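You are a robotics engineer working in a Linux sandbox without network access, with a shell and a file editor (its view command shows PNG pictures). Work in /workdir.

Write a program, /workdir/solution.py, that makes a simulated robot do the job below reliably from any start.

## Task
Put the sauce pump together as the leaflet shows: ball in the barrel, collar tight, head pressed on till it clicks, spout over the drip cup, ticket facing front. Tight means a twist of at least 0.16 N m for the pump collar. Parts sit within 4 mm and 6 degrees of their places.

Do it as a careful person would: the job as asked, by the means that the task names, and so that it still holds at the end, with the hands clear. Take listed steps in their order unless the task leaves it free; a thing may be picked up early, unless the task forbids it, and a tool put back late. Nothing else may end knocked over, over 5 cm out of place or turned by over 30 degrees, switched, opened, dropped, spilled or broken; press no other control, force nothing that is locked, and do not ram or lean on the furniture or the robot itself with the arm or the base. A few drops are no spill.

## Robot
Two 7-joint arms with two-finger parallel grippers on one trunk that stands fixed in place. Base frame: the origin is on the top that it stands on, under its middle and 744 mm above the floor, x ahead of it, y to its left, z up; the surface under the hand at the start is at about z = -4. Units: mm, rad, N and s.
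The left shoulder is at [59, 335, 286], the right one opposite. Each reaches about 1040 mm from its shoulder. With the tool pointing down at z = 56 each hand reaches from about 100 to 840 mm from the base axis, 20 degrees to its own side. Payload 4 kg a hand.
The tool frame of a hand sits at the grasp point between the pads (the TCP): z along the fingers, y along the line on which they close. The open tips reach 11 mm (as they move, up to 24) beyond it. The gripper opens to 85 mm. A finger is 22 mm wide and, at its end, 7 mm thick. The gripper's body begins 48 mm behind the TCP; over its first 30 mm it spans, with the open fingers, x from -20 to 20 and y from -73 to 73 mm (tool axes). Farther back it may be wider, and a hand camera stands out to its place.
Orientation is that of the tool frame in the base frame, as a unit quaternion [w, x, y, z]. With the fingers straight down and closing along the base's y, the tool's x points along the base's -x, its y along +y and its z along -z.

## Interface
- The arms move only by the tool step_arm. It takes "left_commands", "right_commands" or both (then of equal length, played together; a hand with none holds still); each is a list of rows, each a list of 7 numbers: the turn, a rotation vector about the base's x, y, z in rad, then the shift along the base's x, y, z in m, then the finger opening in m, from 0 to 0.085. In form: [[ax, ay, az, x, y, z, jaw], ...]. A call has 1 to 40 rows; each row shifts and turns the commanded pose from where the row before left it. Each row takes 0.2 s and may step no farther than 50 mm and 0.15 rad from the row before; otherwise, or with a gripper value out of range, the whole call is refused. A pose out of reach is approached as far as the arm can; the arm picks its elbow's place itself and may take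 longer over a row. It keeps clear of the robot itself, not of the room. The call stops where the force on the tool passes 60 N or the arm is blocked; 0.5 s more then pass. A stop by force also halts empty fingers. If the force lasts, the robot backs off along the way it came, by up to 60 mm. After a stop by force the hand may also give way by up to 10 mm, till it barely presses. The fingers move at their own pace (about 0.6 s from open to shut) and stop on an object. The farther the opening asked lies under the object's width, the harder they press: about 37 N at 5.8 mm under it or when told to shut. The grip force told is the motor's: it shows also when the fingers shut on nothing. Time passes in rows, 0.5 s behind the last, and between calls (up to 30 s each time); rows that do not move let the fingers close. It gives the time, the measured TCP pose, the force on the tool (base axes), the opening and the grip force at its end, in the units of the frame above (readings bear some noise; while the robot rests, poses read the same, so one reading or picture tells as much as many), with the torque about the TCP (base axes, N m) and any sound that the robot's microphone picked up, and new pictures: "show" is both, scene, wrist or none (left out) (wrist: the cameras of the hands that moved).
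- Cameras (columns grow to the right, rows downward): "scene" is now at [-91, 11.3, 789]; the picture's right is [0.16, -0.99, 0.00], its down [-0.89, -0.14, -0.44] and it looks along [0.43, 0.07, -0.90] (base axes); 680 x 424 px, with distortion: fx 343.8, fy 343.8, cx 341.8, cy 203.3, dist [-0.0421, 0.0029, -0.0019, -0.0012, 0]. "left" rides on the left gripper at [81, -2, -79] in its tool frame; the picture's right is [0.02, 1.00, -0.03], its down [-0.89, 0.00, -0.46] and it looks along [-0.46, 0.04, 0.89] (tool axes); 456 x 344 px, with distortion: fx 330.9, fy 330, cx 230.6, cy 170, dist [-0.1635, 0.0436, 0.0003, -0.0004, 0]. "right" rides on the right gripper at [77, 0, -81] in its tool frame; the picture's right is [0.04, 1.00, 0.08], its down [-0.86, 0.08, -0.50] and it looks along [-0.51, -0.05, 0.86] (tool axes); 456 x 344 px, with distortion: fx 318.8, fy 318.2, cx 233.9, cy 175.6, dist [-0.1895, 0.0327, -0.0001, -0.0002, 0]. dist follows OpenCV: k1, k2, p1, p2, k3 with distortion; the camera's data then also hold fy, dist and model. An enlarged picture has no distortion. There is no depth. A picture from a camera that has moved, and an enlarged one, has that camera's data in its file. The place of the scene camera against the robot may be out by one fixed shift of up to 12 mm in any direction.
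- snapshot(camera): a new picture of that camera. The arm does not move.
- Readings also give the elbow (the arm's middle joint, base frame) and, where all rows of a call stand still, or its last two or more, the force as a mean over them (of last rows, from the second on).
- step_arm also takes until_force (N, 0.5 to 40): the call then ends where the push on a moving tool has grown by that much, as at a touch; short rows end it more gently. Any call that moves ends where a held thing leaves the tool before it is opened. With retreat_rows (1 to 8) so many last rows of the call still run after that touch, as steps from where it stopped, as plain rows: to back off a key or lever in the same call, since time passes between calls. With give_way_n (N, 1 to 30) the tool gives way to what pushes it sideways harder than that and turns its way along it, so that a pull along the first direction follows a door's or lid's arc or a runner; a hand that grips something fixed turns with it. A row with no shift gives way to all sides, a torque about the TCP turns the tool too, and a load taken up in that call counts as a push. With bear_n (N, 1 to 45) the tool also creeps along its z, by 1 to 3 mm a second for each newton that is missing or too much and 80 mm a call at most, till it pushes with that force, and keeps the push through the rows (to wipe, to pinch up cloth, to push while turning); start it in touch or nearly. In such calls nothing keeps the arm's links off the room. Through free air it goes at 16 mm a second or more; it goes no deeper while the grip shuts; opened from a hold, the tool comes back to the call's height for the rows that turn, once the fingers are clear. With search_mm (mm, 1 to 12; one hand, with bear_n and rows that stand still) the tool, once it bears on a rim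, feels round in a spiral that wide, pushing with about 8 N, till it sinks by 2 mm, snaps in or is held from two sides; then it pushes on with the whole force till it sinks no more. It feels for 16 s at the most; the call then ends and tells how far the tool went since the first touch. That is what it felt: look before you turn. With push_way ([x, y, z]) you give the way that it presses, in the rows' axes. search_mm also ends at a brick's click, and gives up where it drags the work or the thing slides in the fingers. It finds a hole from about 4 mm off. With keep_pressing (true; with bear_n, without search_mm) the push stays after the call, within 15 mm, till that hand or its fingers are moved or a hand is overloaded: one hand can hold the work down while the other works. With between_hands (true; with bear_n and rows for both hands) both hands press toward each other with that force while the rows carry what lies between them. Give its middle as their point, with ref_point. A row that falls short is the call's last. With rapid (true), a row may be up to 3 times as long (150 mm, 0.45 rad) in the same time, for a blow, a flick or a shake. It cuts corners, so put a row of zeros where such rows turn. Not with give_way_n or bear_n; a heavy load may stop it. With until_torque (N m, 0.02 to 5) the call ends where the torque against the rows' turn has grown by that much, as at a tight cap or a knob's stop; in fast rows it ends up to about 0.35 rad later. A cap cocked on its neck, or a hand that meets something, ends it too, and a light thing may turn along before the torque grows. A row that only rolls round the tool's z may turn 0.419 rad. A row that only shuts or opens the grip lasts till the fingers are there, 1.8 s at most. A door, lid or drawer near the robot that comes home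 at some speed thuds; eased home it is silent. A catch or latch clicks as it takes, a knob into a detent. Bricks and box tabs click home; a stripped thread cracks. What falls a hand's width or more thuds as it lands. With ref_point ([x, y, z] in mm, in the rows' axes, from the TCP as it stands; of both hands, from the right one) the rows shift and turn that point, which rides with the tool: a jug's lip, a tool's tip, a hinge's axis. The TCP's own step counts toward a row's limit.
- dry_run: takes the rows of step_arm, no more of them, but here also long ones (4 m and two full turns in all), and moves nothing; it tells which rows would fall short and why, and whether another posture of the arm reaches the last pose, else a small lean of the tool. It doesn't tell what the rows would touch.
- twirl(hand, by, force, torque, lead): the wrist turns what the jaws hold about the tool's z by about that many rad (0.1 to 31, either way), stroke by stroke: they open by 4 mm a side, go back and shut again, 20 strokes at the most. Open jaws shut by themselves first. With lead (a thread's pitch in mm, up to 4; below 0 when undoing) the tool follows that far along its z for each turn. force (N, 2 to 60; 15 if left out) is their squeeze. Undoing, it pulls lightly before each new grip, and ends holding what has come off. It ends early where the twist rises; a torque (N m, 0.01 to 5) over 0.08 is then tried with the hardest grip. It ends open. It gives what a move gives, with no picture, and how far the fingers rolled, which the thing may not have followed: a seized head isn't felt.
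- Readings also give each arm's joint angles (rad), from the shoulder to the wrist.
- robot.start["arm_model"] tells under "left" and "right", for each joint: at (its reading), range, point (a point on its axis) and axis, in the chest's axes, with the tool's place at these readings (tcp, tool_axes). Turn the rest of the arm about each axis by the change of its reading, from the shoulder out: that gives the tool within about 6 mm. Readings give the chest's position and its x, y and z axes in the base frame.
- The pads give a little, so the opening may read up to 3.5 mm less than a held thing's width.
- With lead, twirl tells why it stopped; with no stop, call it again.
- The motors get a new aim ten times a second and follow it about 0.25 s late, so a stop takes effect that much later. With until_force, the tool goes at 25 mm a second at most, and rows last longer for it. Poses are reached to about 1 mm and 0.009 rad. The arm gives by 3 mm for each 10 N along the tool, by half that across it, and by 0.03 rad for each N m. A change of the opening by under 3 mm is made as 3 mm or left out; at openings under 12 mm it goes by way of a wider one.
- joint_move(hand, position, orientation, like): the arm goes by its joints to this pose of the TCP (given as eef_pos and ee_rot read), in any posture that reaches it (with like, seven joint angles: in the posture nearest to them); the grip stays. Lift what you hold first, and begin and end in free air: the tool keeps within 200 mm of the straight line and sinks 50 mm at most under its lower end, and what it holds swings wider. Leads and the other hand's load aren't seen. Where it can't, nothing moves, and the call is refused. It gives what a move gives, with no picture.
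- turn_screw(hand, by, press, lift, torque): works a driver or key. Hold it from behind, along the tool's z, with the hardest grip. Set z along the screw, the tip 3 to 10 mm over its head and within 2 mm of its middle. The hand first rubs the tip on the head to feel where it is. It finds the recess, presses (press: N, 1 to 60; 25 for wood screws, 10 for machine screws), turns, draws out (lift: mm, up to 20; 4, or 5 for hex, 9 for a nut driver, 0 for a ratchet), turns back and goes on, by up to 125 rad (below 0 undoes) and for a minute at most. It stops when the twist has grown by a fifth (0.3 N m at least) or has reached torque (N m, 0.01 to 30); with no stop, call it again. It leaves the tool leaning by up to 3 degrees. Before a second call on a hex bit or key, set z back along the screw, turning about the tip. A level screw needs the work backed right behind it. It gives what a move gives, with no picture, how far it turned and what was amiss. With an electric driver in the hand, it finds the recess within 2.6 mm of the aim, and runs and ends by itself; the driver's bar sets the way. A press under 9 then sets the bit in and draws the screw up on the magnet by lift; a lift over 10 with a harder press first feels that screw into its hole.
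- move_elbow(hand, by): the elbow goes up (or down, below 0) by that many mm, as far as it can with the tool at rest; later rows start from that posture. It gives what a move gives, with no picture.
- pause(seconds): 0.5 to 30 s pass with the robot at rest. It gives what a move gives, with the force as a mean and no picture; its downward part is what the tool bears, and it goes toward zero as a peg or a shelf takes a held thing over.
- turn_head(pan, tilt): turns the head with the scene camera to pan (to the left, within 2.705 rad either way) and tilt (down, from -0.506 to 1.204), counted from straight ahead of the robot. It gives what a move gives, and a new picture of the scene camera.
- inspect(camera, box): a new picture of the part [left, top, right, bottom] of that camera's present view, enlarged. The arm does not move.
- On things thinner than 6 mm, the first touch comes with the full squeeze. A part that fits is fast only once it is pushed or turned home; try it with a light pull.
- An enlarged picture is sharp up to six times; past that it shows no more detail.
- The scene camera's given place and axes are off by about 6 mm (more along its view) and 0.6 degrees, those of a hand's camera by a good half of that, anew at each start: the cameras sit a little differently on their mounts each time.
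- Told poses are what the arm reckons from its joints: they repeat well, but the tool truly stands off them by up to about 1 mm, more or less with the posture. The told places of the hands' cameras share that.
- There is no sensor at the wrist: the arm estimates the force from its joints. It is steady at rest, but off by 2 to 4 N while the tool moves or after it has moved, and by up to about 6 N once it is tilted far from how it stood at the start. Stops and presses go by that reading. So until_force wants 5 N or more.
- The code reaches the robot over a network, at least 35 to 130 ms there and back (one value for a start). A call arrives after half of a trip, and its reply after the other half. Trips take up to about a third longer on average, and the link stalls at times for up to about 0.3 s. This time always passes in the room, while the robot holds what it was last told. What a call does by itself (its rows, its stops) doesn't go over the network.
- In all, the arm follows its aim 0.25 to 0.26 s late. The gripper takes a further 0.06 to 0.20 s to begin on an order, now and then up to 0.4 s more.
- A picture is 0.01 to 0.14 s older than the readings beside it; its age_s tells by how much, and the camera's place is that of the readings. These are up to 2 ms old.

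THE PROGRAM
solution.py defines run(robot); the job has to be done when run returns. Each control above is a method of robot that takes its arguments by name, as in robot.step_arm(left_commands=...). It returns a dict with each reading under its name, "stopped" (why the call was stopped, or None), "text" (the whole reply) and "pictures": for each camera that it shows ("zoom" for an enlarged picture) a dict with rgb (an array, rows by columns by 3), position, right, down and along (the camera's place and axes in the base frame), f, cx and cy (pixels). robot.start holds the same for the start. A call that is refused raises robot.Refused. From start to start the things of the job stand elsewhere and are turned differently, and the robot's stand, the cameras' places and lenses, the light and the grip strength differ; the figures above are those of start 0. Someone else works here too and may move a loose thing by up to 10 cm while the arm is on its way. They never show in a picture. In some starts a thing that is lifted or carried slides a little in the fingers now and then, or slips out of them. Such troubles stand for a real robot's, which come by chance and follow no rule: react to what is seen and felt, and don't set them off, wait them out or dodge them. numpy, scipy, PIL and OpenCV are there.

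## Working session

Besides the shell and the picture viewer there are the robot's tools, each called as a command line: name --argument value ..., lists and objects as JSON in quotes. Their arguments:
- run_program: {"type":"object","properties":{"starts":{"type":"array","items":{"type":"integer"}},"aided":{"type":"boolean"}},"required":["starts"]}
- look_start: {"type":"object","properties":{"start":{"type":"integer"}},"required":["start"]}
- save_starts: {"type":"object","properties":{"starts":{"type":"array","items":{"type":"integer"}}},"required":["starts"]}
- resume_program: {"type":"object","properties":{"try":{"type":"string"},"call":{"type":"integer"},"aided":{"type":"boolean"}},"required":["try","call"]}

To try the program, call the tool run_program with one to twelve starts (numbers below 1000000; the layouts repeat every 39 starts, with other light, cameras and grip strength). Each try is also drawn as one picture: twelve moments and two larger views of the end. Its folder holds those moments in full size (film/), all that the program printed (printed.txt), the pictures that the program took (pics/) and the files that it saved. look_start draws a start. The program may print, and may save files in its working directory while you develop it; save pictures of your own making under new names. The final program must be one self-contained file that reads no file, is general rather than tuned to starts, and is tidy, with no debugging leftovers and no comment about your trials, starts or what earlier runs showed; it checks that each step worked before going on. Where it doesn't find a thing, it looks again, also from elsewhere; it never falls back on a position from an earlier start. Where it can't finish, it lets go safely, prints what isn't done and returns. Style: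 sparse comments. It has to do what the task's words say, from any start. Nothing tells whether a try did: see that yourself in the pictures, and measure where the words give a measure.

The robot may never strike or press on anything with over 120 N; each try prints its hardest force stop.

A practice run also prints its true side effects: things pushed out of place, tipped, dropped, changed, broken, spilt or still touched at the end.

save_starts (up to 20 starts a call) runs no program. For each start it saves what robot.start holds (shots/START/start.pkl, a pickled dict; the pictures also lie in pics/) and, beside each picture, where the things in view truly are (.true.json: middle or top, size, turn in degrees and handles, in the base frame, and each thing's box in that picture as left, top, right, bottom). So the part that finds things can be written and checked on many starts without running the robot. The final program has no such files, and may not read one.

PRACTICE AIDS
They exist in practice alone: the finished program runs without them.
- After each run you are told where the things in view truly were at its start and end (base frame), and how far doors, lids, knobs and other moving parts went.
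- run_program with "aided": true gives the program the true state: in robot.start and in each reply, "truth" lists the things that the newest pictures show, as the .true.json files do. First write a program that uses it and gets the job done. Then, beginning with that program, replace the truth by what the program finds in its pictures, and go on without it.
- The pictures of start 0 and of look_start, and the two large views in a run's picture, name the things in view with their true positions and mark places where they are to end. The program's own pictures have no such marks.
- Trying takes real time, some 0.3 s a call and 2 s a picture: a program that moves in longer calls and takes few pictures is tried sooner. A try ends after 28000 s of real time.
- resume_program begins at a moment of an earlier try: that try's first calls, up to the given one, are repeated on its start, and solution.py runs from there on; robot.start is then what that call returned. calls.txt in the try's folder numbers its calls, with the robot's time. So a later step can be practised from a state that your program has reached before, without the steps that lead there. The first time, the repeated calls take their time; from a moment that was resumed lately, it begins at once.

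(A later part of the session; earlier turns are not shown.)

```bash
cd /workdir && cat src/10_geometry.py src/30_vision.py
```

```text
"""Assembles the sauce pump with two arms.

Parts are found by fitting solid models to enlarged camera pictures, moved along
collision-checked paths, and measured again in the hand and in their seats.
Lengths are in mm, angles in rad, poses are 4 x 4 matrices in the base frame.
"""
import itertools

import cv2
import numpy as np
from scipy.spatial.transform import Rotation

PI = np.pi
EX, EY, EZ = np.eye(3)
DOWN = np.diag([-1.0, 1.0, -1.0])


# ---------------------------------------------------------------- geometry

def norm(v):
    return np.sqrt(np.sum(np.square(v), axis=-1))


def unit(v):
    return v / np.maximum(norm(v), 1e-12)[..., None]


def wrap(angle, period=2 * PI):
    return (angle + period / 2) % period - period / 2


def heading(v):
    return np.arctan2(v[1], v[0])


def level(angle):
    return np.array([np.cos(angle), np.sin(angle), 0.0])


def turn(rotvec):
    return cv2.Rodrigues(np.asarray(rotvec, float))[0]


def rotvec_of(R):
    return Rotation.from_matrix(R).as_rotvec()


def swing(a, b):
    """The shortest rotation vector that takes direction a to direction b."""
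    axis = np.cross(a, b)
    return unit(axis) * np.arctan2(norm(axis), np.dot(a, b))


def pose(p=(0, 0, 0), R=None):
    T = np.eye(4)
    T[:3, 3] = p
    if R is not None:
        T[:3, :3] = R
    return T


def upright(p, yaw=0.0):
    return pose(p, turn(EZ * yaw))


def shifted(T, by):
    return pose(T[:3, 3] + by, T[:3, :3])


def inverse(T):
    return pose(-T[:3, :3].T @ T[:3, 3], T[:3, :3].T)


def apply(T, points):
    return np.asarray(points) @ T[:3, :3].T + T[:3, 3]


def circle(count):
    a = np.arange(count) * 2 * PI / count
    return np.c_[np.cos(a), np.sin(a), np.zeros(count)]


def slab(origin, ways, low, high):
    """Where rays enter and leave the range from low to high."""
    ways = np.where(np.abs(ways) < 1e-9, 1e-9, ways)
    a, b = (low - origin) / ways, (high - origin) / ways
    return np.minimum(a, b), np.maximum(a, b)


def first_hit(outer, inner=None):
    enter, leave = outer
    if inner is not None:
        in_hollow = (inner[0] <= enter + 1e-6) & (inner[1] > enter)
        enter = np.where(in_hollow, inner[1], enter)
    return np.where((enter < leave - 1e-6) & (enter > 0), enter, np.inf)


class Round:
    """A cylinder or cone about z, with an optional bore. Radii may be (foot, top) pairs."""

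    def __init__(self, paint, z, radius, bore=0.0, at=None, rims=(0, 1), sides=True):
        self.paint, self.z, self.rims, self.sides = paint, np.array(z, float), rims, sides
        self.radius, self.bore = np.ones(2) * radius, np.ones(2) * bore
        self.at = np.eye(4) if at is None else at

    def edges(self, eye):
        ring = circle(int(np.clip(self.radius.max() // 4 * 8 + 12, 20, 56)))
        points, ways = [], []
        for end in self.rims:
            for radius in (self.radius[end], self.bore[end]):
                if radius > 0:
                    points.append(ring * radius + EZ * self.z[end])
                    ways.append(np.cross(EZ, ring))
        if self.sides:
            slope = np.diff(self.radius)[0] / np.ptp(self.z)
            reach = (self.radius[0] + slope * (eye[2] - self.z[0])) / max(norm(eye[:2]), 1e-6)
            count = int(np.clip(np.ptp(self.z) // 2, 3, 20))
            share = (np.arange(count)[:, None] + 0.5) / count
            for side in (-1, 1) if abs(reach) < 1 else ():
                out = level(heading(eye) + side * np.arccos(reach))
                foot, top = (out * r + EZ * z for r, z in zip(self.radius, self.z))
                points.append(foot + share * (top - foot))
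                ways.append(np.tile(unit(top - foot), (count, 1)))
        return points, ways

    def _span(self, origin, ways, radius):
        enter, leave = slab(origin[2], ways[:, 2], *self.z)
        slope = (radius[1] - radius[0]) / np.ptp(self.z)
        here, growth = radius[0] + slope * (origin[2] - self.z[0]), slope * ways[:, 2]
        a = ways[:, 0] ** 2 + ways[:, 1] ** 2 - growth ** 2
        a = np.where(np.abs(a) < 1e-12, 1e-12, a)
        b = ways[:, :2] @ origin[:2] - here * growth
        square = b * b - a * (origin[:2] @ origin[:2] - here * here)
        root = np.sqrt(np.maximum(square, 0))
        near = np.where((a < 0) & (growth < 0), -np.inf, (-b - root) / a)
        far = np.where((a < 0) & (growth > 0), np.inf, (-b + root) / a)
        return np.maximum(enter, near), np.minimum(leave, far)

    def hit(self, origin, ways):
        inner = self._span(origin, ways, self.bore) if self.bore.any() else None
        return first_hit(self._span(origin, ways, self.radius), inner)

    def distance(self, points):
        r, z = norm(points[:, :2]), points[:, 2]
        across = r - np.interp(z, self.z, self.radius)
        if self.bore.any():
            across = np.maximum(across, np.interp(z, self.z, self.bore) - r)
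        along = np.maximum(self.z[0] - z, z - self.z[1])
        outside = np.hypot(np.maximum(across, 0), np.maximum(along, 0))
        return outside + np.minimum(np.maximum(across, along), 0)

    def skin(self, gap):
        ring = circle(max(8, int(2 * PI * self.radius.max() / gap)))
        heights = np.linspace(*self.z, int(np.ptp(self.z) / gap) + 2)
        return np.vstack([ring * np.interp(z, self.z, self.radius) + EZ * z for z in heights])


class Block:
    """A box, optionally hollow along z. A corner radius hides its upright edges."""

    def __init__(self, paint, x, y, z, wall=None, corner=0.0, rims=(0, 1)):
        self.paint, self.corner, self.rims, self.at = paint, corner, rims, np.eye(4)
        self.low, self.high = np.sort(np.array([x, y, z], float)).T
        self.wall = None if wall is None else np.append(np.ones(2) * wall, 0)

    def edges(self, eye):
        points, ways = [], []
        boxes = [(self.low, self.high)]
        if self.wall is not None:
            boxes.append((self.low + self.wall, self.high - self.wall))
        for index, box in enumerate(boxes if self.rims else ()):
            for axis in range(2 if self.corner or index else 3):
                start, stop = box[0][axis] + self.corner, box[1][axis] - self.corner
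                count = int(np.clip((stop - start) // 2, 2, 20))
                run = start + (np.arange(count) + 0.5) / count * (stop - start)
                choices = [(0, 1), (0, 1), self.rims]
                choices[axis] = (0,)
                for ends in itertools.product(*choices):
                    line = np.tile([box[e][k] for k, e in enumerate(ends)], (count, 1))
                    line[:, axis] = run
                    points.append(line)
                    ways.append(np.tile(np.eye(3)[axis], (count, 1)))
        return points, ways

    def hit(self, origin, ways):
        def span(inset):
            enter, leave = slab(origin, ways, self.low + inset, self.high - inset)
            return enter.max(1), leave.min(1)
        return first_hit(span(0), None if self.wall is None else span(self.wall))

    def distance(self, points):
        gaps = np.maximum(self.low - points, points - self.high)
        result = norm(np.maximum(gaps, 0)) + np.minimum(gaps.max(1), 0)
        if self.wall is not None:
            result = np.maximum(result, -(gaps + self.wall)[:, :2].max(1))
        return result

    def skin(self, gap):
        runs = [np.linspace(a, b, int((b - a) / gap) + 2) for a, b in zip(self.low, self.high)]
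        grid = np.stack(np.meshgrid(*runs), -1).reshape(-1, 3)
        on_face = (grid == self.low) | (grid == self.high)
        return grid[on_face[:, :3 if self.wall is None else 2].any(1)]


class Sphere:
    def __init__(self, paint, radius, at=None):
        self.paint, self.radius = paint, radius
        self.at = np.eye(4) if at is None else at

    def edges(self, eye):
        way, share = unit(eye), self.radius / norm(eye)
        ring = circle(36) @ turn(swing(EZ, way)).T
        return [self.radius * (way * share + ring * np.sqrt(1 - share ** 2))], [np.cross(way, ring)]

    def hit(self, origin, ways):
        b = ways @ origin
        root = np.sqrt(np.maximum(b * b - origin @ origin + self.radius ** 2, 0))
        return first_hit((-b - root, -b + root))

    def distance(self, points):
        return norm(points) - self.radius

    def skin(self, gap):
        ring = circle(max(8, int(2 * PI * self.radius / gap) // 4 * 4)) * self.radius
        return np.vstack([np.roll(ring, k, axis=1) for k in range(3)])


class Body:
    """A named set of solids with a pose and a size factor."""

    def __init__(self, name, solids, at=None, scale=1.0, hull=None):
        self.name, self.solids, self.scale = name, solids, scale
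        self.at = np.eye(4) if at is None else at
        self.hull = np.vstack([apply(s.at, s.skin(1e3)) for s in solids]) if hull is None else hull

    def moved(self, at):
        return Body(self.name, self.solids, at, self.scale, self.hull)

    @property
    def origin(self):
        return self.at[:3, 3]

    @property
    def axis(self):
        return self.at[:3, 2]

    @property
    def yaw(self):
        return heading(self.at[:3, 0])

    @property
    def corners(self):
        return self.point(self.hull)

    @property
    def middle(self):
        return self.point((self.hull.min(0) + self.hull.max(0)) / 2)

    @property
    def reach(self):
        return norm(self.corners - self.middle).max()

    def point(self, local):
        return apply(self.at, np.multiply(local, self.scale))

    def _local(self, solid, points):
        return apply(inverse(solid.at), apply(inverse(self.at), points) / self.scale)

    def edges(self, eye):
        points, ways = [], []
        for solid in self.solids:
            p, w = solid.edges(self._local(solid, eye))
            if p:
                points.append(self.point(apply(solid.at, np.vstack(p))))
                ways.append(np.vstack(w) @ (self.at @ solid.at)[:3, :3].T)
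        return np.vstack(points), np.vstack(ways)

    def hits(self, eye, ways):
        """Ray lengths to each solid, one row a solid."""
        return self.scale * np.array([s.hit(self._local(s, eye), ways @ (self.at @ s.at)[:3, :3])
                                      for s in self.solids])

    def distance(self, points):
        return self.scale * np.min([s.distance(self._local(s, points)) for s in self.solids], 0)

    def skin(self, gap):
        return self.point(np.vstack([apply(s.at, s.skin(gap)) for s in self.solids]))


def ray_lengths(bodies, eye, ways):
    lengths = np.full(len(ways), np.inf)
    for body in bodies:
        near = norm(np.cross(body.middle - eye, ways)) < 1.1 * body.reach
        if near.any():
            lengths[near] = np.minimum(lengths[near], body.hits(eye, ways[near]).min(0))
    return lengths


def in_sight(points, eye, bodies, slack=1.0):
    return ray_lengths(bodies, eye, unit(points - eye)) > norm(points - eye) - slack


# ---------------------------------------------------------------- pictures and model fitting

class Lens:
    """One of the robot's cameras, with the correction found for its told pose."""

    def __init__(self, name, data):
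        self.name, self.data, self.fix = name, data, np.eye(4)
        self.size = np.array(data["rgb"].shape[1::-1])

    def pixels(self, at, points):
        """Pixels of points in the plain, distorted picture taken from the pose at."""
        local = apply(inverse(at), points)
        flat = local[:, :2] / np.maximum(local[:, 2:], 1.0)
        flat *= np.minimum(1, 1.4 / np.maximum(norm(flat), 1e-6))[:, None]
        data, square = self.data, np.sum(flat ** 2, 1, keepdims=True)
        k1, k2 = data.get("dist", (0, 0))[:2]
        bent = flat * (1 + k1 * square + k2 * square ** 2)
        return bent * (data["f"], data.get("fy", data["f"])) + (data["cx"], data["cy"])

    def covers(self, at, points, border=4):
        pixels = self.pixels(at, points)
        return np.all((pixels > border) & (pixels < self.size - border), 1)


def told_pose(data):
    axes = np.column_stack([data["right"], data["down"], data["along"]])
    return pose(data["position"], Rotation.from_matrix(axes).as_matrix())


def sample(image, pixels):
    flat = pixels.reshape(len(pixels), -1, 2).astype(np.float32)
    values = cv2.remap(image, flat, None, cv2.INTER_LINEAR, borderMode=cv2.BORDER_REPLICATE)
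    return values.reshape(pixels.shape[:-1] + image.shape[2:])


def edge_field(image, blur, floor=2.0):
    """Edge direction as a doubled-angle vector whose length tends to 1 on clear edges."""
    smooth = cv2.GaussianBlur(image, (0, 0), 0.8)
    gx, gy = (cv2.Sobel(smooth, cv2.CV_32F, dx, 1 - dx, scale=1 / 8) for dx in (1, 0))
    mean = np.full((1, 3), 1 / 3, np.float32)
    xx, xy, yy = (cv2.GaussianBlur(cv2.transform(g, mean), (0, 0), blur)
                  for g in (gx * gx, gx * gy, gy * gy))
    return np.dstack([xx - yy, 2 * xy]) / (xx + yy + floor ** 2 / max(blur, 1))[..., None]


def doubled(normals):
    return np.c_[normals[:, 0] ** 2 - normals[:, 1] ** 2, 2 * normals[:, 0] * normals[:, 1]]


class Picture:
    """An enlarged, distortion-free picture and the bodies known to be in the way."""

    def __init__(self, data, lens, screens=()):
        self.image = data["rgb"].astype(np.float32)
        self.size = np.array(self.image.shape[1::-1])
        self.f, self.centre = data["f"], np.array([data["cx"], data["cy"]]) - 0.5
        self.told, self.lens, self.screens = told_pose(data), lens, list(screens)
        self._fields = {}

    @property
    def at(self):
        return self.told @ self.lens.fix

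    @property
    def eye(self):
        return self.at[:3, 3]

    def project(self, points):
        local = apply(inverse(self.at), points)
        return local[..., :2] / np.maximum(local[..., 2:], 1.0) * self.f + self.centre

    def rays(self, pixels):
        flat = (np.asarray(pixels) - self.centre) / self.f
        return unit(np.concatenate([flat, np.ones_like(flat[..., :1])], -1)) @ self.at[:3, :3].T

    def on_level(self, pixels, z):
        ways = self.rays(pixels)
        return self.eye + ways * (z - self.eye[2]) / np.minimum(ways[..., 2:], -0.05)

    def inside(self, pixels, border=3):
        return np.all((pixels > border) & (pixels < self.size - 1 - border), -1)

    def density(self, point):
        """Pixels per mm at a point."""
        return self.f / max(apply(inverse(self.at), point)[2], 1.0)

    def field(self, blur):
        blur = 2 ** (round(2 * np.log2(max(blur, 0.7))) / 2)
        if blur not in self._fields:
            self._fields[blur] = edge_field(self.image, blur)
        return self._fields[blur]

    def others(self, body):
        return [b for b in self.screens if b.name != body.name]

    def outline(self, body):
        """Visible edge points of a body, with their pixels and normals in the picture."""
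        points, ways = body.edges(self.eye)
        pixels = self.project(points)
        along = self.project(points + 0.1 * ways) - pixels
        keep = self.inside(pixels) & (norm(along) > 0.02 * self.density(body.middle))
        keep[keep] = in_sight(points[keep], self.eye, [body] + self.others(body))
        return points[keep], pixels[keep], unit(along[keep])[:, ::-1] * (1, -1)

    def best_shift(self, body, span, blur):
        """The picture shift within span mm that lays the outline best on edges, and its score."""
        _, pixels, normals = self.outline(body)
        if len(pixels) < 12:
            return np.zeros(2), 0.0
        density = self.density(body.middle)
        step = max(blur * density, 1.0)
        run = np.arange(-int(span * density / step), int(span * density / step) + 1) * step
        shifts = np.stack(np.meshgrid(run, run), -1).reshape(-1, 2)
        found = sample(self.field(0.7 * step), pixels[:, None] + shifts)
        scores = np.einsum("psk,pk->s", found, doubled(normals)) / len(pixels)
        return shifts[scores.argmax()], scores.max()

    def edge_offsets(self, pixels, normals, width):
        """Distance along each normal to the likeliest edge within about width pixels."""
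        half = int(np.ceil(2 * width)) + 4
        run = np.arange(-half, half + 1)
        along = normals[:, ::-1] * (1, -1)
        spots = (pixels[:, None, None] + run[:, None, None] * normals[:, None, None]
                 + np.array([-2.0, -1, 0, 1, 2])[:, None] * along[:, None, None])
        profile = sample(self.image, spots).mean(2)
        slope = 2 * (profile[:, 3:-1] - profile[:, 1:-3]) + profile[:, 4:] - profile[:, :-4]
        slope = norm(slope) / (8 * np.sqrt(3))
        before, peak, after, run = slope[:, :-2], slope[:, 1:-1], slope[:, 2:], run[3:-3]
        strength = peak ** 2 / (peak ** 2 + 2.5 ** 2)
        merit = strength * peak ** 0.3 * np.exp(-0.5 * (run / width) ** 2)
        merit *= (peak >= before) & (peak > after)
        best = np.arange(len(pixels)), merit.argmax(1)
        curve = np.maximum(2 * peak[best] - before[best] - after[best], 1e-6)
        offsets = run[best[1]] + np.clip(0.5 * (after[best] - before[best]) / curve, -0.5, 0.5)
        return offsets, strength[best] * (merit[best] > 0)

    def leverage(self, points, pixels, normals):
        """Pixels moved along the normals for each mm that the points move."""
        depth = apply(inverse(self.at), points)[:, 2:]
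        sideways = np.sum((pixels - self.centre) * normals, 1, keepdims=True)
        return np.c_[self.f * normals, -sideways] / depth @ self.at[:3, :3].T
```

```bash
cd /workdir && cat build.py dev.py mont.py pv.py truth.py probe_lib.py
```

```text
import glob,sys
def text(extra=()):
    return ''.join(open(f).read() for f in sorted(glob.glob('/workdir/src/[0-9]*.py')))+''.join('\n'+open(f).read() for f in extra)
if __name__=='__main__':
    open('/workdir/solution.py','w').write(text(sys.argv[1:]))
import sys; sys.path.insert(0,'/workdir')
import glob as _g
for _f in sorted(_g.glob('/workdir/src/[0-9]*.py')): exec(compile(open(_f).read(),_f,'exec'))
import pickle,time,json,os,glob
from mont import mont
np.set_printoptions(precision=2,suppress=True,linewidth=170)
def overlay(pic,bodies,text='',k=1,col=(0,255,0)):
    im=cv2.cvtColor(np.clip(pic.image,0,255).astype(np.uint8),cv2.COLOR_RGB2BGR)
    im=cv2.resize(im,None,fx=k,fy=k,interpolation=cv2.INTER_CUBIC if k>=1 else cv2.INTER_AREA)
    for b in bodies:
        _,px,n=pic.outline(b)
        for p,q in zip((px+0.5)*k-0.5,n):
            t=np.array([q[1],-q[0]])*1.2
            cv2.line(im,tuple(np.round((p-t)*16).astype(int).tolist()),tuple(np.round((p+t)*16).astype(int).tolist()),col,1,cv2.LINE_8,4)
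    cv2.putText(im,text,(2,12),0,0.45,(0,0,0),3);cv2.putText(im,text,(2,12),0,0.45,(0,255,255),1)
    return im
import sys, cv2, numpy as np
def mont(files, out, cols=2, scale=1.0, label=True):
    ims=[cv2.imread(f) if isinstance(f,str) else f for f in files]
    ims=[cv2.resize(i,None,fx=scale,fy=scale,interpolation=cv2.INTER_AREA if scale<1 else cv2.INTER_CUBIC) for i in ims]
    h=max(i.shape[0] for i in ims); w=max(i.shape[1] for i in ims)
    rows=(len(ims)+cols-1)//cols
    M=np.zeros((rows*h,cols*w,3),np.uint8)
    for k,i in enumerate(ims):
        y,x=(k//cols)*h,(k%cols)*w
        M[y:y+i.shape[0],x:x+i.shape[1]]=i
        if label and isinstance(files[k],str):
            p=files[k].split('/')
            cv2.putText(M,(p[-3] if len(p)>2 else '')+'/'+p[-1][:-4],(x+2,y+12),0,0.4,(0,255,255),1)
    cv2.imwrite(out,M)
if __name__=='__main__':
    mont(sys.argv[4:],sys.argv[1],int(sys.argv[2]),float(sys.argv[3]))
import pickle,sys,cv2,numpy as np
from mont import mont
def pics(run):
    L=pickle.load(open(f'{run}/log.pkl','rb')); out=[]; v=-1
    for name,tag,k,r,last in L:
        if tag=='full': v+=1
        for cam,c in r.get('pictures',{}).items():
            c=dict(c); c.update(tag=tag,view=v,cam=k.get('camera',cam),last=last,i=len(out)); out.append(c)
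    return out
def show(l,out='v/a.png',cols=4,scale=1):
    ims=[]
    for c in l:
        im=cv2.cvtColor(c['rgb'],cv2.COLOR_RGB2BGR)
        if im.shape[1]>500: im=im[40:387,112:568].copy()
        cv2.putText(im,f"{c['i']} v{c['view']} {c['tag']}",(2,12),0,0.45,(0,255,255),1); ims.append(im)
    mont(ims,out,cols,scale)
if __name__=='__main__':
    Pp=pics(sys.argv[1])
    l=[c for c in Pp if c['tag'] in sys.argv[3:] or str(c['i']) in sys.argv[3:]]
    sc=float(sys.argv[2]); show(l,cols=int(4/sc),scale=sc)
import json,glob,pickle,sys,os
import numpy as np
def load(s):
    T={}
    for f in glob.glob(f'shots/{s}/pics/*.true.json'):
        for t in json.load(open(f))['things']:
            T[(t['name'],tuple(t['centre']))]=t
    return list(T.values())
if __name__=='__main__':
    S=sorted(int(x) for x in os.listdir('shots'))
    D={}
    for s in S:
        for t in load(s): D.setdefault(t['name'],[]).append((s,t))
    for n,l in D.items():
        print(n,len(l))
        c=np.array([t['centre'] for s,t in l]); z=np.array([t['size'] for s,t in l])
        print('  c',c.min(0),c.max(0),'size',z.min(0),z.max(0),'tilt',max(t['tilt'] for s,t in l), set(k for s,t in l for k in t)-{'name','centre','size','yaw','tilt','foot_top_z','box'})
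        if len(l)>10: print('  ',' '.join(f"{s}:({t['centre'][0]:.0f},{t['centre'][1]:.0f},{t['yaw']:.0f})" for s,t in l))
import numpy as np, pickle, time, os
from scipy.spatial.transform import Rotation as Rot
def quat2R(q): return Rot.from_quat([q[1],q[2],q[3],q[0]]).as_matrix()
def R2quat(R):
    q=Rot.from_matrix(R).as_quat(); return [float(q[3]),float(q[0]),float(q[1]),float(q[2])]
def rv(v): return Rot.from_rotvec(v).as_matrix()
DOWN=np.diag([-1.,1,-1])
def Rd(yaw,tilt=0,roll=0): return rv([0,0,np.radians(yaw)])@rv([0,-np.radians(tilt),0])@DOWN@rv([0,0,np.radians(roll)])
class P:
    def __init__(s,robot):
        s.r=robot; s.last=robot.start; s.jaw={h:min(85,robot.start[h+'_opening']) for h in('left','right')}; s.log=[]
    def call(s,name,tag='',**k):
        r=getattr(s.r,name)(**k)
        if 'left_eef_pos' in r: s.last=r
        s.log.append((name,tag,k,r,{a:b for a,b in s.last.items() if a not in('pictures','text')}))
        return r
    def pose(s,h): return np.array(s.last[h+'_eef_pos']),quat2R(s.last[h+'_ee_rot'])
    def rows(s,h,p,R=None,jaw=None,step=40,astep=0.14,hold=0):
        p0,R0=s.pose(h)
        if jaw is not None: s.jaw[h]=jaw
        d=np.array(p,float)-p0; w=Rot.from_matrix((R0 if R is None else R)@R0.T).as_rotvec()
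        n=int(max(1,np.ceil(np.linalg.norm(d)/step),np.ceil(np.linalg.norm(w)/astep)))
        return [[*map(float,w/n),*map(float,d/n/1000),s.jaw[h]/1000]]*n+[[0,0,0,0,0,0,s.jaw[h]/1000]]*hold
    def move(s,h,p,R=None,jaw=None,step=40,hold=0,**k):
        rows=s.rows(h,p,R,jaw,step,hold=hold)
        for i in range(0,len(rows),40):
            r=s.call('step_arm',**{h+'_commands':rows[i:i+40]},**k)
            if r['stopped']: break
        return r
    def rel(s,h,d,jaw=None,n=1,w=(0,0,0),**k):
        if jaw is not None: s.jaw[h]=jaw
        return s.call('step_arm',**{h+'_commands':[[*[x/n for x in w],*[x/1000/n for x in d],s.jaw[h]/1000]]*n},**k)
    def show(s,h,tag=''):
        r=s.last; print(tag,'t',r['t'],r[h+'_eef_pos'],r[h+'_ee_rot'],'F',r[h+'_force'],'T',r[h+'_torque'],'open',r[h+'_opening'],r[h+'_grip_force'],'|',' / '.join(l for l in r['text'].split('\n') if not l.startswith(('t:','left_','right_','chest','head pan','left joints','right joints'))))
    def save(s): pickle.dump(s.log,open('log.pkl','wb'))
SH={'left':np.array([60.,330,286]),'right':np.array([60.,-330,286])}
def wrap(a): return (a+np.pi)%(2*np.pi)-np.pi
def split(R):
    z=R[:,2]; ax=np.cross([0,0,-1],z); n=np.linalg.norm(ax)
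    t=ax/n*np.arctan2(n,-z[2]) if n>1e-9 else np.zeros(3)
    Y=rv(-t)@R@DOWN.T
    return np.arctan2(Y[1,0],Y[0,0]),t
def azim(h,p,R):
    w=p-R[:,2]*309.5-SH[h]; return np.arctan2(w[1],w[0])
def path_rows(s,h,p,R):
    p0,R0=s.pose(h); y0,t0=split(R0); y1,t1=split(R); p=np.array(p,float)
    q7=s.last[h+'_joint angles'][6]*(1 if h=='right' else -1)
    r0=q7+wrap(y0-azim(h,p0,R0)-np.pi-q7); r1=wrap(y1-azim(h,p,R)-np.pi)
    dy=r1-r0+wrap(azim(h,p,R)-azim(h,p0,R0))
    n=int(max(1,np.ceil(np.linalg.norm(p-p0)/45),np.ceil((abs(dy)+np.linalg.norm(t1-t0))/0.14)))
    rows=[];Rp=R0
    for i in range(1,n+1):
        u=i/n; Rn=rv(t0+(t1-t0)*u)@rv([0,0,y0+dy*u])@DOWN
        rows.append([*map(float,Rot.from_matrix(Rn@Rp.T).as_rotvec()),*map(float,(p-p0)/n/1000),s.jaw[h]/1000]);Rp=Rn
    return rows
def go(s,h,p,R,hold=0):
    rows=path_rows(s,h,p,R)+[[0,0,0,0,0,0,s.jaw[h]/1000]]*hold
    if len(rows)<=40:
        d=s.call('dry_run',**{h+'_commands':rows})
        if 'every' not in d['text']: print('skip',h,p,d['text'][-200:]); return False
    for i in range(0,len(rows),40):
        r=s.call('step_arm',**{h+'_commands':rows[i:i+40]})
        if r['stopped']: print('STOP',r['stopped']); return False
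    return True
def proj(c,X):
    d=np.atleast_2d(X)-c['position']; z=d@c['along']; x=d@c['right']/z; y=d@c['down']/z
    k=c.get('dist',np.zeros(5)); r2=x*x+y*y; g=1+k[0]*r2+k[1]*r2*r2
    return np.c_[c['cx']+c['f']*x*g,c['cy']+c.get('fy',c['f'])*y*g],z
def zoom(s,cam,c,X,rad,tag):
    u,z=proj(c,X); u=u[0]; H,W=c['rgb'].shape[:2]
    if z[0]<30 or not(15<u[0]<W-15 and 15<u[1]<H-15): return
    r=max(c['f']*rad/z[0],26)
    b=[max(0,u[0]-r),max(0,u[1]-r),min(W,u[0]+r),min(H,u[1]+r)]
    return s.call('inspect',tag=tag,camera=cam,box=[float(x) for x in b])
def tip(j): return 24.05+np.sqrt(57.3**2-(j/2-5.6)**2)-57.3
def settle(p,h,pos,R,tol=0.3):
    for i in range(6):
        p0,R0=p.pose(h); d=np.array(pos)-p0
        if np.linalg.norm(d[:2])<tol: break
        p.rel(h,[float(x) for x in d*0.8],w=[float(x) for x in Rot.from_matrix(R@R0.T).as_rotvec()*0.6])
    print('  settle',i,d.round(2))
def look(p,cam,X,r,tag):
    c=p.call('snapshot',tag='full',camera=cam)['pictures'][cam]; zoom(p,cam,c,X,r,tag)
SC=np.array([369.23,166.05]); SY=-5.84; TZ=-3.4
def pick(p,h,xy,ztip,w,yaw,shut=0,zs=260,extra=16):
    R=Rd(yaw); z=ztip+tip(w); p.jaw[h]=w+extra
    go(p,h,[*xy,zs],R); p.move(h,[*xy,z+30],R); settle(p,h,[*xy,z+30],R,0.5); p.move(h,[*xy,z],R,step=10); settle(p,h,[*xy,z],R)
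    p.rel(h,[0,0,0],jaw=shut,n=3); p.show(h,'gripped')
    p.move(h,[*xy,z+30],R,step=10); p.move(h,[*xy,zs],R); p.show(h,'lifted')
def put(p,h,xy,ztip,w,yaw,mouth,tag,zs=260,extra=12,other=None,release=True):
    R=Rd(yaw); z=ztip+tip(w)
    go(p,h,[*xy,zs],R); p.move(h,[*xy,z+mouth+15],R)
    look(p,h,[*xy,ztip+mouth/2],max(40,mouth*0.6),tag)
    if other: look(p,other,[*xy,ztip+mouth/2],70 if tag in('pot','lid','barrel') else 42,tag)
    p.move(h,[*xy,z+mouth+2],R); settle(p,h,[*xy,z+mouth+2],R)
    p.move(h,[*xy,z-(4 if mouth else 0)],R,step=5,until_force=6); p.show(h,tag+' down, expected z %.1f'%z)
    if release:
        p.rel(h,[0,0,0],jaw=w+extra,n=2); p.show(h,'released'); p.move(h,[*xy,z+60],R,step=15); look(p,h,[*xy,ztip-10],35,tag)
        if other: look(p,other,[*xy,ztip],70 if tag in('pot','lid') else 42,tag)
        p.move(h,[*xy,zs],R)
```

```bash
cd /workdir && cat ba.py && cat t3.py && ls runs shots shots/0 shots/0/pics
```

```text
from dev import *
import pv
def sq(h): return (-h,h)
MK={
'stand':(dict(x0=-119.7,x1=62.4,y0=-129.7,y1=63,pt=4,wo=55.7,ww=5,wh=79,rx=-89.8,ro=26,ri=22.5,rh=10,sx=-45,sy=-95,shx=6.2,shy=32.2,swx=3.7,swy=4,sh=17),
  lambda d:[Block('steel',(d['x0'],d['x1']),(d['y0'],d['y1']),(0,d['pt'])),Block('steel',sq(d['wo']),sq(d['wo']),(d['pt'],d['wh']),wall=d['ww'],rims=(1,)),Round('steel',(d['pt'],d['rh']),d['ro'],d['ri'],at=pose((d['rx'],0,0))),Block('black',(d['sx']-d['shx'],d['sx']+d['shx']),(d['sy']-d['shy'],d['sy']+d['shy']),(d['pt'],d['sh']),wall=(d['swx'],d['swy']))],[361.7,162.2,-4],-5.7),
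'lid':(dict(h=53,z0=7,z1=10,ro=19.3,ri=15,top=28),lambda d:[Block('white',sq(d['h']),sq(d['h']),(d['z0'],d['z1'])),Round('white',(d['z1'],d['top']),d['ro'],d['ri'],rims=(1,))],[225,323,-4],-176),
'pot':(dict(h=49,top=99,w=3),lambda d:[Block('black',sq(d['h']),sq(d['h']),(0,d['top']),wall=d['w'],corner=6)],[421,352,-4],-25),
'barrel':(dict(rt=5,z1=46,rb=14.3,z2=53,rf=18.4,z3=112,z4=115,rb2=14.4,ri=11.7,top=126),lambda d:[Round('white',(0,d['z1']),d['rt'],rims=(0,)),Round('white',(d['z1'],d['z2']),(d['rt'],d['rb']),rims=()),Round('white',(d['z2'],d['z3']),d['rb'],rims=(0,)),Round('white',(d['z3'],d['z4']),d['rf']),Round('white',(d['z4'],d['top']),d['rb2'],d['ri'],rims=(1,))],[436,-41,1],0),
'plunger':(dict(rp=11,z1=12,rs=5.9,z2=56,rn=4.4,z3=64.5,rt=3,top=66),lambda d:[Round('blue',(0,d['z1']),d['rp']),Round('steel',(d['z1'],d['z2']),d['rs']),Round('steel',(d['z2'],d['z3']),d['rn'],rims=(1,)),Round('steel',(d['z3'],d['top']),(d['rn'],d['rt']),rims=(1,),sides=False)],[396,-234,-4],0),
'collar':(dict(r=25,ri=6.8,top=30),lambda d:[Round('black',(0,d['top']),d['r'],d['ri'])],[106,84,-4],0),
'cup':(dict(r0=20,r1=20.9,z1=11,r2=25,ri=22.3,top=25),lambda d:[Round('white',(0,d['z1']),(d['r0'],d['r1']),rims=(0,)),Round('white',(d['z1'],d['top']),(d['r1'],d['r2']),(d['r1']-2.7,d['ri']),rims=(1,))],[205,-68,-4],0),
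'ticket':(dict(a=2,b=26,top=43.3),lambda d:[Block('yellow',sq(d['a']),sq(d['b']),(0,d['top']))],[314,524,1],-19),
'rest':(dict(a=19,b=33,g=2.5,top=15,z=5),lambda d:[Block('green',(d['g'],d['a']),sq(d['b']),(0,d['top'])),Block('green',(-d['a'],-d['g']),sq(d['b']),(0,d['top'])),Block('green',sq(d['g']),sq(d['b']),(0,5),rims=())],[314,524,-4],-19),
'board':(dict(a=66,t=5),lambda d:[Block('green',sq(d['a']),sq(d['a']),(0,d['t']))],[376,-82,-4],0),
'ball':(dict(r=6.5),lambda d:[Sphere('steel',d['r'],pose((0,0,d['r'])))],[370,-92,1],0),
'head':(dict(rb=10.5,z1=9,r=16,top=25.5,rs=4.4,zs=17,L=92,sl=0.02),lambda d:[Round('red',(0,d['z1']),d['rb'],rims=(0,)),Round('red',(d['z1'],d['top']),d['r']),Round('red',(16,84),d['rs'],at=pose((0,0,d['zs']),turn(EY*(-PI/2-d['sl']))),rims=()),Round('red',(0,12),d['rs'],at=pose((-d['L'],0,0)),rims=())],[284+40.5*np.cos(np.radians(19)),-221+40.5*np.sin(np.radians(19)),-4],19),
}
TAG={'stand':['stand'],'slot':['stand'],'ring':['stand'],'lid':['lid'],'pot':['pot'],'barrel':['barrel'],'barreltop':['barrel'],'plunger':['plunger'],'collar':['collar'],'cup':['cup'],'ticket':['ticket','rest'],'board':['board'],'ball':['ball'],'head':['head']}
raw=pv.pics('runs/005_start0')
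lens={c['cam']:Lens(c['cam'],c) for c in raw if c['tag']=='full'}
FING=[Block('black',(-13,13),(s*41,s*54),(-30,13)) for s in(1,-1)]+[Block('black',(-21,21),(s*22,s*75),(-80,-24)) for s in(1,-1)]
def toolpose(last,h):
    q=last[h+'_ee_rot']; return pose(last[h+'_eef_pos'],Rotation.from_quat([*q[1:],q[0]]).as_matrix())
PS=[]
for c in raw:
    if c['tag'] in TAG:
        p=Picture(c,lens[c['cam']]); p.tag=c['tag']; p.view=c['view']; p.i=c['i']; p.told0=p.told.copy()
        p.fing=[Body('f',FING,toolpose(c['last'],c['cam']))] if c['cam']!='scene' else []; PS.append(p)
X={'table':-4.0}; PR={'table':3}
for n,(d,f,p,y) in MK.items():
    for k,v in d.items(): X[n,k]=float(v); PR[n,k]=2 if k!='sl' else 0.05
    X[n,'X'],X[n,'Y'],X[n,'yaw']=p[0],p[1],y; PR[n,'X']=PR[n,'Y']=5;PR[n,'yaw']=2
for c in lens:
    for k in range(6): X[c,k]=0.; PR[c,k]=(3 if k<3 else 5)*(3 if c=='scene' else 1)
for v in range(17):
    for k in range(6): X[v,k]=0.; PR[v,k]=0.1 if k<3 else 0.2
X0=dict(X); keys=list(X); ix={k:i for i,k in enumerate(keys)}
def body(n,X):
    d,f,p,y=MK[n]; z=X['table']+(X['board','t'] if n in('barrel','ball') else 5 if n=='ticket' else 0)
    return Body(n,f({k:X[n,k] for k in d}),upright([X[n,'X'],X[n,'Y'],z],np.radians(X[n,'yaw'])))
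def six(a): return pose([X[a,k] for k in range(3)],turn([X[a,k]/1000 for k in range(3,6)]))
from scipy.spatial import cKDTree
for it,(span,wmm) in enumerate([(9,1.0),(4,1.0),(2,0.8),(0,0.7),(0,0.5),(0,0.4),(0,0.3),(0,0.3),(0,0.3)]):
    B={n:body(n,X) for n in MK}; PB={}
    for n in MK:
        PB[n]={}
        for k in [k for k in keys if isinstance(k,tuple) and k[0]==n]+['table']+([('board','t')] if n in('barrel','ball') else []):
            Y=dict(X);Y[k]+=1e-5; PB[n][k]=body(n,Y)
    rows=[];res=[];ws=[];who=[]
    for p in PS:
        p.screens=list(B.values())+p.fing
        for n in TAG[p.tag]:
            b=B[n]; pts,px,nr=p.outline(b)
            if len(pts)<15: continue
            sh,sc=p.best_shift(b,span,0.6)
            if sc<0.35: continue
            den=p.density(b.middle); off,w=p.edge_offsets(px+sh,nr,max(1,wmm*den)); off=off+nr@sh
            g=p.leverage(pts,px,nr); J=np.zeros((len(pts),len(keys)))
            allp=b.edges(p.eye)[0]; idx=cKDTree(allp).query(pts)[1]
            for k,bb in PB[n].items():
                e=bb.edges(p.eye)[0]
                if len(e)==len(allp): J[:,ix[k]]=np.sum(g*(e[idx]-pts),1)/1e-5
            Jc=-np.c_[g@p.at[:3,:3],np.cross(pts-p.eye,g)@p.at[:3,:3]/1000]
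            for k in range(6): J[:,ix[p.lens.name,k]]=Jc[:,k]; J[:,ix[p.view,k]]=Jc[:,k]
            sg=np.hypot(0.5,(0.3 if n in('pot','head','stand') else 0.15)*den)
            rows.append(J/sg);res.append(off/sg);ws.append(w);who+=[n]*len(w)
    J=np.vstack(rows);r=np.concatenate(res);w0=np.concatenate(ws); dx=np.zeros(len(keys))
    pr=np.array([1/PR[k]**2 for k in keys])*(3); dv=np.array([X0[k]-X[k] for k in keys])
    for c in ((20,10,5,3,2,1.5) if span else (2,1.5,1)):
        w=w0/(1+((r-J@dx)/c)**2); dx=np.linalg.solve(J.T@(J*w[:,None])+np.diag(pr),J.T@(w*r)+pr*dv)
    for k in keys: X[k]+=dx[ix[k]]
    for c in lens: lens[c].fix=six(c)
    for p in PS: p.told=p.told0@six(p.view)
    print(it,len(r),np.median(abs(r-J@dx)))
who=np.array(who)
print('table',X['table'])
for n in MK: print(n,'%.2f'%np.median(abs(r-J@dx)[who==n]),' '.join(f'{k[1]}={X[k]:.2f}' for k in keys if k[0]==n))
for c in list(lens)+list(range(17)): print(c,np.array([X[c,k] for k in range(6)]))
pickle.dump(X,open('ba0.pkl','wb'))
B={n:body(n,X) for n in MK}
sel=[int(a) for a in sys.argv[1:]]
mont([overlay(p,[B[n] for n in TAG[p.tag]],str(p.i),1.3) for p in PS if p.i in sel],'v/a.png',3)
from t2 import *
from scipy.spatial import cKDTree
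F=[c for c in raw if c['tag']=='finger']
def fingers(d,j):
    tip=d['t0']+np.sqrt(57.3**2-(j/2-d['dy'])**2)-57.3
    S=[]
    for s in(1,-1):
        y=j/2+d['g']
        S+=[Block('black',(-d['w'],d['w']),(s*y,s*(y+d['a'])),(tip-d['L'],tip-5),rims=(0,)),Block('steel',(d['x0'],d['w']),(s*(y+d['a']),s*(y+d['b'])),(tip-d['L'],tip-5),rims=(0,)),
            Block('black',(-14.5,14.5),(s*(y+2),s*(y+31)),(tip-60,tip-38.5),rims=()),Block('black',(-7,7),(s*(y+2),s*(y+13)),(tip-40,tip-6),rims=())]
    return S
d=dict(t0=24,dy=5.3,g=0,w=11,a=1.5,b=6.5,L=37.5,x0=5)
PS=[]
for c in F:
    p=Picture(c,lens[c['cam']]); p.T=toolpose(c['last'],c['cam']); p.j=c['last'][c['cam']+'_opening']; PS.append(p)
ba={a:lens[a].fix.copy() for a in lens}
keys=['t0','dy','g','w','a','b','L']
for it,(span,wmm) in enumerate([(2,.6),(1,.5),(0,.4),(0,.3),(0,.2),(0,.2),(0,.15),(0,.15),(0,.15)]):
    rows=[];res=[];ws=[]
    for p in PS:
        b=Body('f',fingers(d,p.j),p.T); pts,px,nr=p.outline(b); sh,sc=p.best_shift(b,span,0.3); den=p.density(p.T[:3,3])
        off,w=p.edge_offsets(px+sh,nr,max(1,wmm*den)); off+=nr@sh; g=p.leverage(pts,px,nr); J=np.zeros((len(pts),len(keys)+12))
        allp=b.edges(p.eye)[0]; idx=cKDTree(allp).query(pts)[1]
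        for i,k in enumerate(keys):
            e=Body('f',fingers({**d,k:d[k]+1e-5},p.j),p.T).edges(p.eye)[0]
            if len(e)==len(allp): J[:,i]=np.sum(g*(e[idx]-pts),1)/1e-5
        o=len(keys)+6*(p.lens.name=='right'); J[:,o:o+6]=-np.c_[g@p.at[:3,:3],np.cross(pts-p.eye,g)@p.at[:3,:3]/1000]
        rows.append(J);res.append(off);ws.append(w)
    J=np.vstack(rows);r=np.concatenate(res);w0=np.concatenate(ws); dx=np.zeros(J.shape[1])
    pr=np.r_[np.ones(len(keys)),np.ones(12)*(1e8 if it<6 else 0.01)]
    for c in (10,5,3,2,1):
        w=w0/(1+((r-J@dx)/c)**2); dx=np.linalg.solve(J.T@(J*w[:,None])+np.diag(pr),J.T@(w*r))
    for i,k in enumerate(keys): d[k]+=dx[i]
    for a,o in(('left',len(keys)),('right',len(keys)+6)): lens[a].fix=lens[a].fix@pose(dx[o:o+3],turn(dx[o+3:o+6]/1000))
    print(it,len(r),np.median(abs(r-J@dx)).round(2),{k:round(float(v),2) for k,v in d.items()})
for a in lens:
    D=inverse(ba[a])@lens[a].fix; print(a,D[:3,3],rotvec_of(D[:3,:3])*1000)
mont([overlay(p,[Body('f',fingers(d,p.j),p.T)],'',1.3) for p in PS[::3]],'v/a.png',3)
runs:
002_start1
003_start0
004_start0
005_start0
006_start0
007_start0
008_start0
009_start0
010_start0
011_start0
012_start0
013_start0

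shots:
0
1
10
11
12
13
14
15
16
17
18
19
2
3
4
5
6
7
8
9

shots/0:
pics
start.pkl

shots/0/pics:
000_left.json
000_left.png
000_left.true.json
000_right.json
000_right.png
000_right.true.json
000_scene.json
000_scene.png
000_scene.true.json
```

View /workdir/start0/pics/000_scene.png

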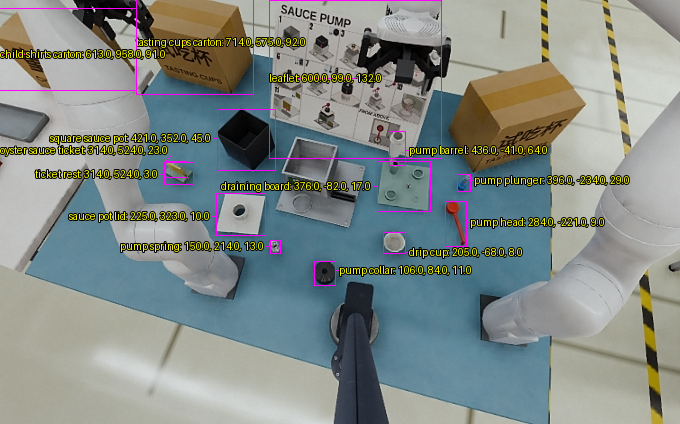

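```bash
cd /workdir && python3 mont.py v/a.png 3 0.95 $(for i in 1 2 3 4 5 6 7 8 9; do echo shots/$i/pics/000_scene.png; done) && python3 mont.py v/b.png 3 0.95 $(for i in 10 11 12 13 14 15 16 17 18 19; do echo shots/$i/pics/000_scene.png; done) && python3 truth.py
```

```text
square sauce pot 20
  c [305.   3.  39.] [669. 541.  49.] size [96. 96. 97.] [104. 104. 105.] tilt 0 set()
   0:(421,352,-25) 1:(314,216,136) 2:(347,99,-106) 3:(406,344,117) 4:(377,3,30) 5:(415,289,-160) 6:(669,129,-102) 7:(370,361,159) 8:(403,215,10) 9:(366,277,-2) 10:(433,541,113) 11:(431,174,67) 12:(507,253,27) 13:(374,257,-78) 14:(471,461,2) 15:(413,356,166) 16:(305,122,-56) 17:(325,196,13) 18:(335,325,-37) 19:(356,499,-153)
sauce pot lid 19
  c [ -11. -113.    4.] [512. 497.  14.] size [103. 103.  28.] [112. 112.  30.] tilt 0 set()
   0:(225,323,-176) 1:(114,125,12) 2:(131,195,149) 3:(218,387,-13) 4:(99,-113,-93) 5:(104,170,-126) 6:(389,341,119) 8:(219,4,-80) 9:(142,156,-61) 10:(278,335,5) 11:(168,182,152) 12:(231,349,-34) 13:(512,370,-36) 14:(327,324,-172) 15:(352,169,92) 16:(-11,137,69) 17:(163,176,-9) 18:(389,497,19) 19:(205,279,-61)
pump barrel 20
  c [ 289. -392.   58.] [481. -41.  69.] size [ 36.  36. 124.] [ 39.  39. 134.] tilt 0 set()
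   0:(436,-41,-121) 1:(425,-206,-109) 2:(427,-222,-99) 3:(325,-117,-163) 4:(405,-392,-157) 5:(460,-193,145) 6:(289,-74,73) 7:(400,-43,22) 8:(481,-325,162) 9:(419,-107,-118) 10:(439,-48,-68) 11:(473,-285,-130) 12:(435,-119,161) 13:(407,-122,-69) 14:(411,-74,-145) 15:(375,-229,44) 16:(376,-289,-131) 17:(415,-187,73) 18:(414,-76,16) 19:(426,-112,159)
valve ball 16
  c [ 191. -420.    3.] [415. -40.  10.] size [13. 13. 13.] [14. 14. 14.] tilt 0 set()
   0:(370,-92,73) 4:(344,-379,178) 5:(380,-206,132) 6:(191,-40,-84) 7:(305,-82,134) 8:(415,-420,95) 9:(341,-199,-19) 10:(359,-85,8) 11:(344,-314,57) 12:(356,-189,92) 13:(341,-158,148) 14:(368,-147,-68) 15:(300,-269,173) 17:(355,-253,-108) 18:(306,-155,-148) 19:(347,-133,66)
pump spring 20
  c [  92. -474.    7.] [495. 214.  19.] size [21. 21. 33.] [23. 23. 36.] tilt 0 set()
   0:(150,214,-60) 1:(180,-37,175) 2:(115,-72,66) 3:(93,121,-62) 4:(490,-194,150) 5:(485,-88,-113) 6:(374,200,-114) 7:(424,-230,60) 8:(297,-474,52) 9:(381,-108,167) 10:(152,9,-106) 11:(164,-114,55) 12:(359,4,124) 13:(145,173,-131) 14:(495,11,70) 15:(361,-158,-128) 16:(92,-159,142) 17:(347,81,-4) 18:(104,149,132) 19:(355,-18,153)
pump plunger 19
  c [  56. -535.    1.] [556. 125.  37.] size [22. 22. 65.] [24. 24. 70.] tilt 97 set()
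   0:(396,-234,-157) 1:(474,-156,34) 2:(411,-380,-164) 3:(239,-13,165) 4:(291,-535,-174) 5:(307,-70,146) 6:(340,-112,-41) 7:(270,120,-41) 9:(174,16,167) 10:(319,125,-132) 11:(373,-154,-28) 12:(56,-148,-164) 13:(384,54,37) 14:(460,-214,-127) 15:(295,-317,-79) 16:(286,-133,57) 17:(556,-283,36) 18:(331,20,75) 19:(401,-21,-53)
drip cup 20
  c [ 105. -466.    3.] [271. -11.  12.] size [50. 49. 25.] [54. 53. 27.] tilt 0 set()
   0:(205,-68,-104) 1:(168,-321,-82) 2:(176,-322,105) 3:(145,-30,118) 4:(236,-466,-99) 5:(220,-20,-86) 6:(113,-117,-117) 7:(183,-154,-87) 8:(190,-318,-48) 9:(222,-214,-99) 10:(153,-135,-72) 11:(247,-281,-43) 12:(271,-198,-98) 13:(225,-180,-85) 14:(196,-164,130) 15:(169,-283,95) 16:(156,-274,-99) 17:(178,-195,-78) 18:(105,-11,98) 19:(243,-65,-54)
oyster sauce ticket 18
  c [185. 160.  17.] [670. 524.  27.] size [51.  4. 42.] [55.  4. 46.] tilt 0 set()
   0:(314,524,71) 1:(304,388,96) 2:(368,256,142) 3:(335,524,113) 4:(384,211,80) 5:(357,409,111) 6:(670,355,88) 7:(338,517,63) 8:(224,160,136) 9:(319,478,87) 11:(318,216,94) 12:(381,429,66) 13:(215,346,59) 14:(209,407,87) 15:(220,306,89) 16:(243,287,48) 17:(267,358,31) 19:(185,445,91)
pump collar 20
  c [  91. -375.    6.] [358. 178.  15.] size [49. 49. 30.] [53. 53. 32.] tilt 0 set()
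   0:(106,84,-159) 1:(132,-93,0) 2:(91,-220,-105) 3:(92,-126,-119) 4:(204,-321,-103) 5:(104,-197,-83) 6:(143,40,-94) 7:(126,7,-102) 8:(326,-371,15) 9:(174,-143,-96) 10:(358,178,61) 11:(120,-202,-109) 12:(144,-70,-92) 13:(112,-81,-171) 14:(169,29,36) 15:(162,-102,-56) 16:(154,-375,-6) 17:(192,-109,-61) 18:(199,-150,-72) 19:(144,-192,13)
pump head 20
  c [  82. -572.    4.] [ 457. -221.   13.] size [ 31. 111.  26.] [ 34. 119.  28.] tilt 0 set()
   0:(284,-221,-71) 1:(356,-362,-65) 2:(269,-406,-83) 3:(82,-233,-77) 4:(422,-572,-24) 5:(243,-384,62) 6:(218,-224,-167) 7:(234,-227,-89) 8:(457,-499,-122) 9:(340,-325,-73) 10:(363,-236,-77) 11:(397,-466,-8) 12:(297,-280,-80) 13:(257,-263,-79) 14:(293,-290,-95) 15:(328,-425,-73) 16:(251,-462,-79) 17:(363,-377,-81) 18:(375,-233,-121) 19:(209,-293,111)
tasting cups carton 28
  c [ 291. -583.   84.] [858. 628. 107.] size [223. 139. 185.] [260. 162. 216.] tilt 0 set()
   0:(714,575,-100) 1:(624,-438,-95) 1:(574,461,-91) 2:(549,-517,-76) 3:(569,585,-128) 3:(538,-338,-102) 4:(693,-583,-94) 5:(672,-385,-89) 6:(291,-434,-119) 6:(858,279,-154) 7:(607,-302,-105) 8:(647,-573,-29) 9:(628,-346,-91) 10:(577,628,-71) 11:(582,-530,-138) 12:(621,-409,-92) 12:(653,519,-101) 13:(561,-398,-74) 13:(698,478,-86) 14:(622,-347,-55) 14:(622,588,-62) 15:(561,-451,-61) 16:(499,-541,-119) 17:(606,-468,-96) 17:(630,438,-89) 18:(510,622,-69) 18:(636,-294,-87) 19:(586,-330,-89)
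ticket rest 12
  c [209. 211.  -2.] [670. 524.   7.] size [65. 37. 15.] [70. 40. 16.] tilt 0 set()
   0:(314,524,-109) 3:(335,524,-67) 4:(384,211,-100) 5:(357,409,-69) 6:(670,355,-92) 7:(338,517,-117) 11:(318,216,-86) 12:(381,429,-114) 13:(215,346,-121) 14:(209,407,-93) 15:(220,306,-91) 17:(267,358,-149)
draining board 20
  c [ 250. -387.   12.] [456. -57.  21.] size [129. 129.  42.] [140. 140.  46.] tilt 0 set()
   0:(376,-82,-90) 1:(375,-206,-86) 2:(355,-243,-124) 3:(278,-121,-100) 4:(389,-387,-92) 5:(399,-202,-90) 6:(250,-57,-137) 7:(357,-75,-94) 8:(456,-373,-95) 9:(378,-152,-95) 10:(391,-62,-77) 11:(407,-314,-107) 12:(412,-145,-86) 13:(360,-147,-103) 14:(390,-103,-68) 15:(337,-237,-91) 16:(326,-342,-82) 17:(383,-244,-85) 18:(360,-111,-89) 19:(386,-129,-91)
leaflet 20
  c [ 502. -143.  115.] [649. 216. 139.] size [390. 179. 247.] [452. 207. 285.] tilt 0 set()
   0:(600,99,-100) 1:(524,98,-88) 2:(575,-99,-95) 3:(502,40,-91) 4:(627,-127,-88) 5:(627,24,-93) 6:(517,-143,-123) 7:(598,109,-95) 8:(649,-126,-80) 9:(584,34,-91) 10:(597,102,-86) 11:(589,-32,-96) 12:(635,-54,-92) 13:(622,17,-101) 14:(645,145,-84) 15:(539,56,-90) 16:(559,-14,-99) 17:(630,3,-91) 18:(559,94,-91) 19:(524,216,-91)
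child shirts carton 1
  c [613. 958.  91.] [613. 958.  91.] size [264. 150. 192.] [264. 150. 192.] tilt 0 set()
```

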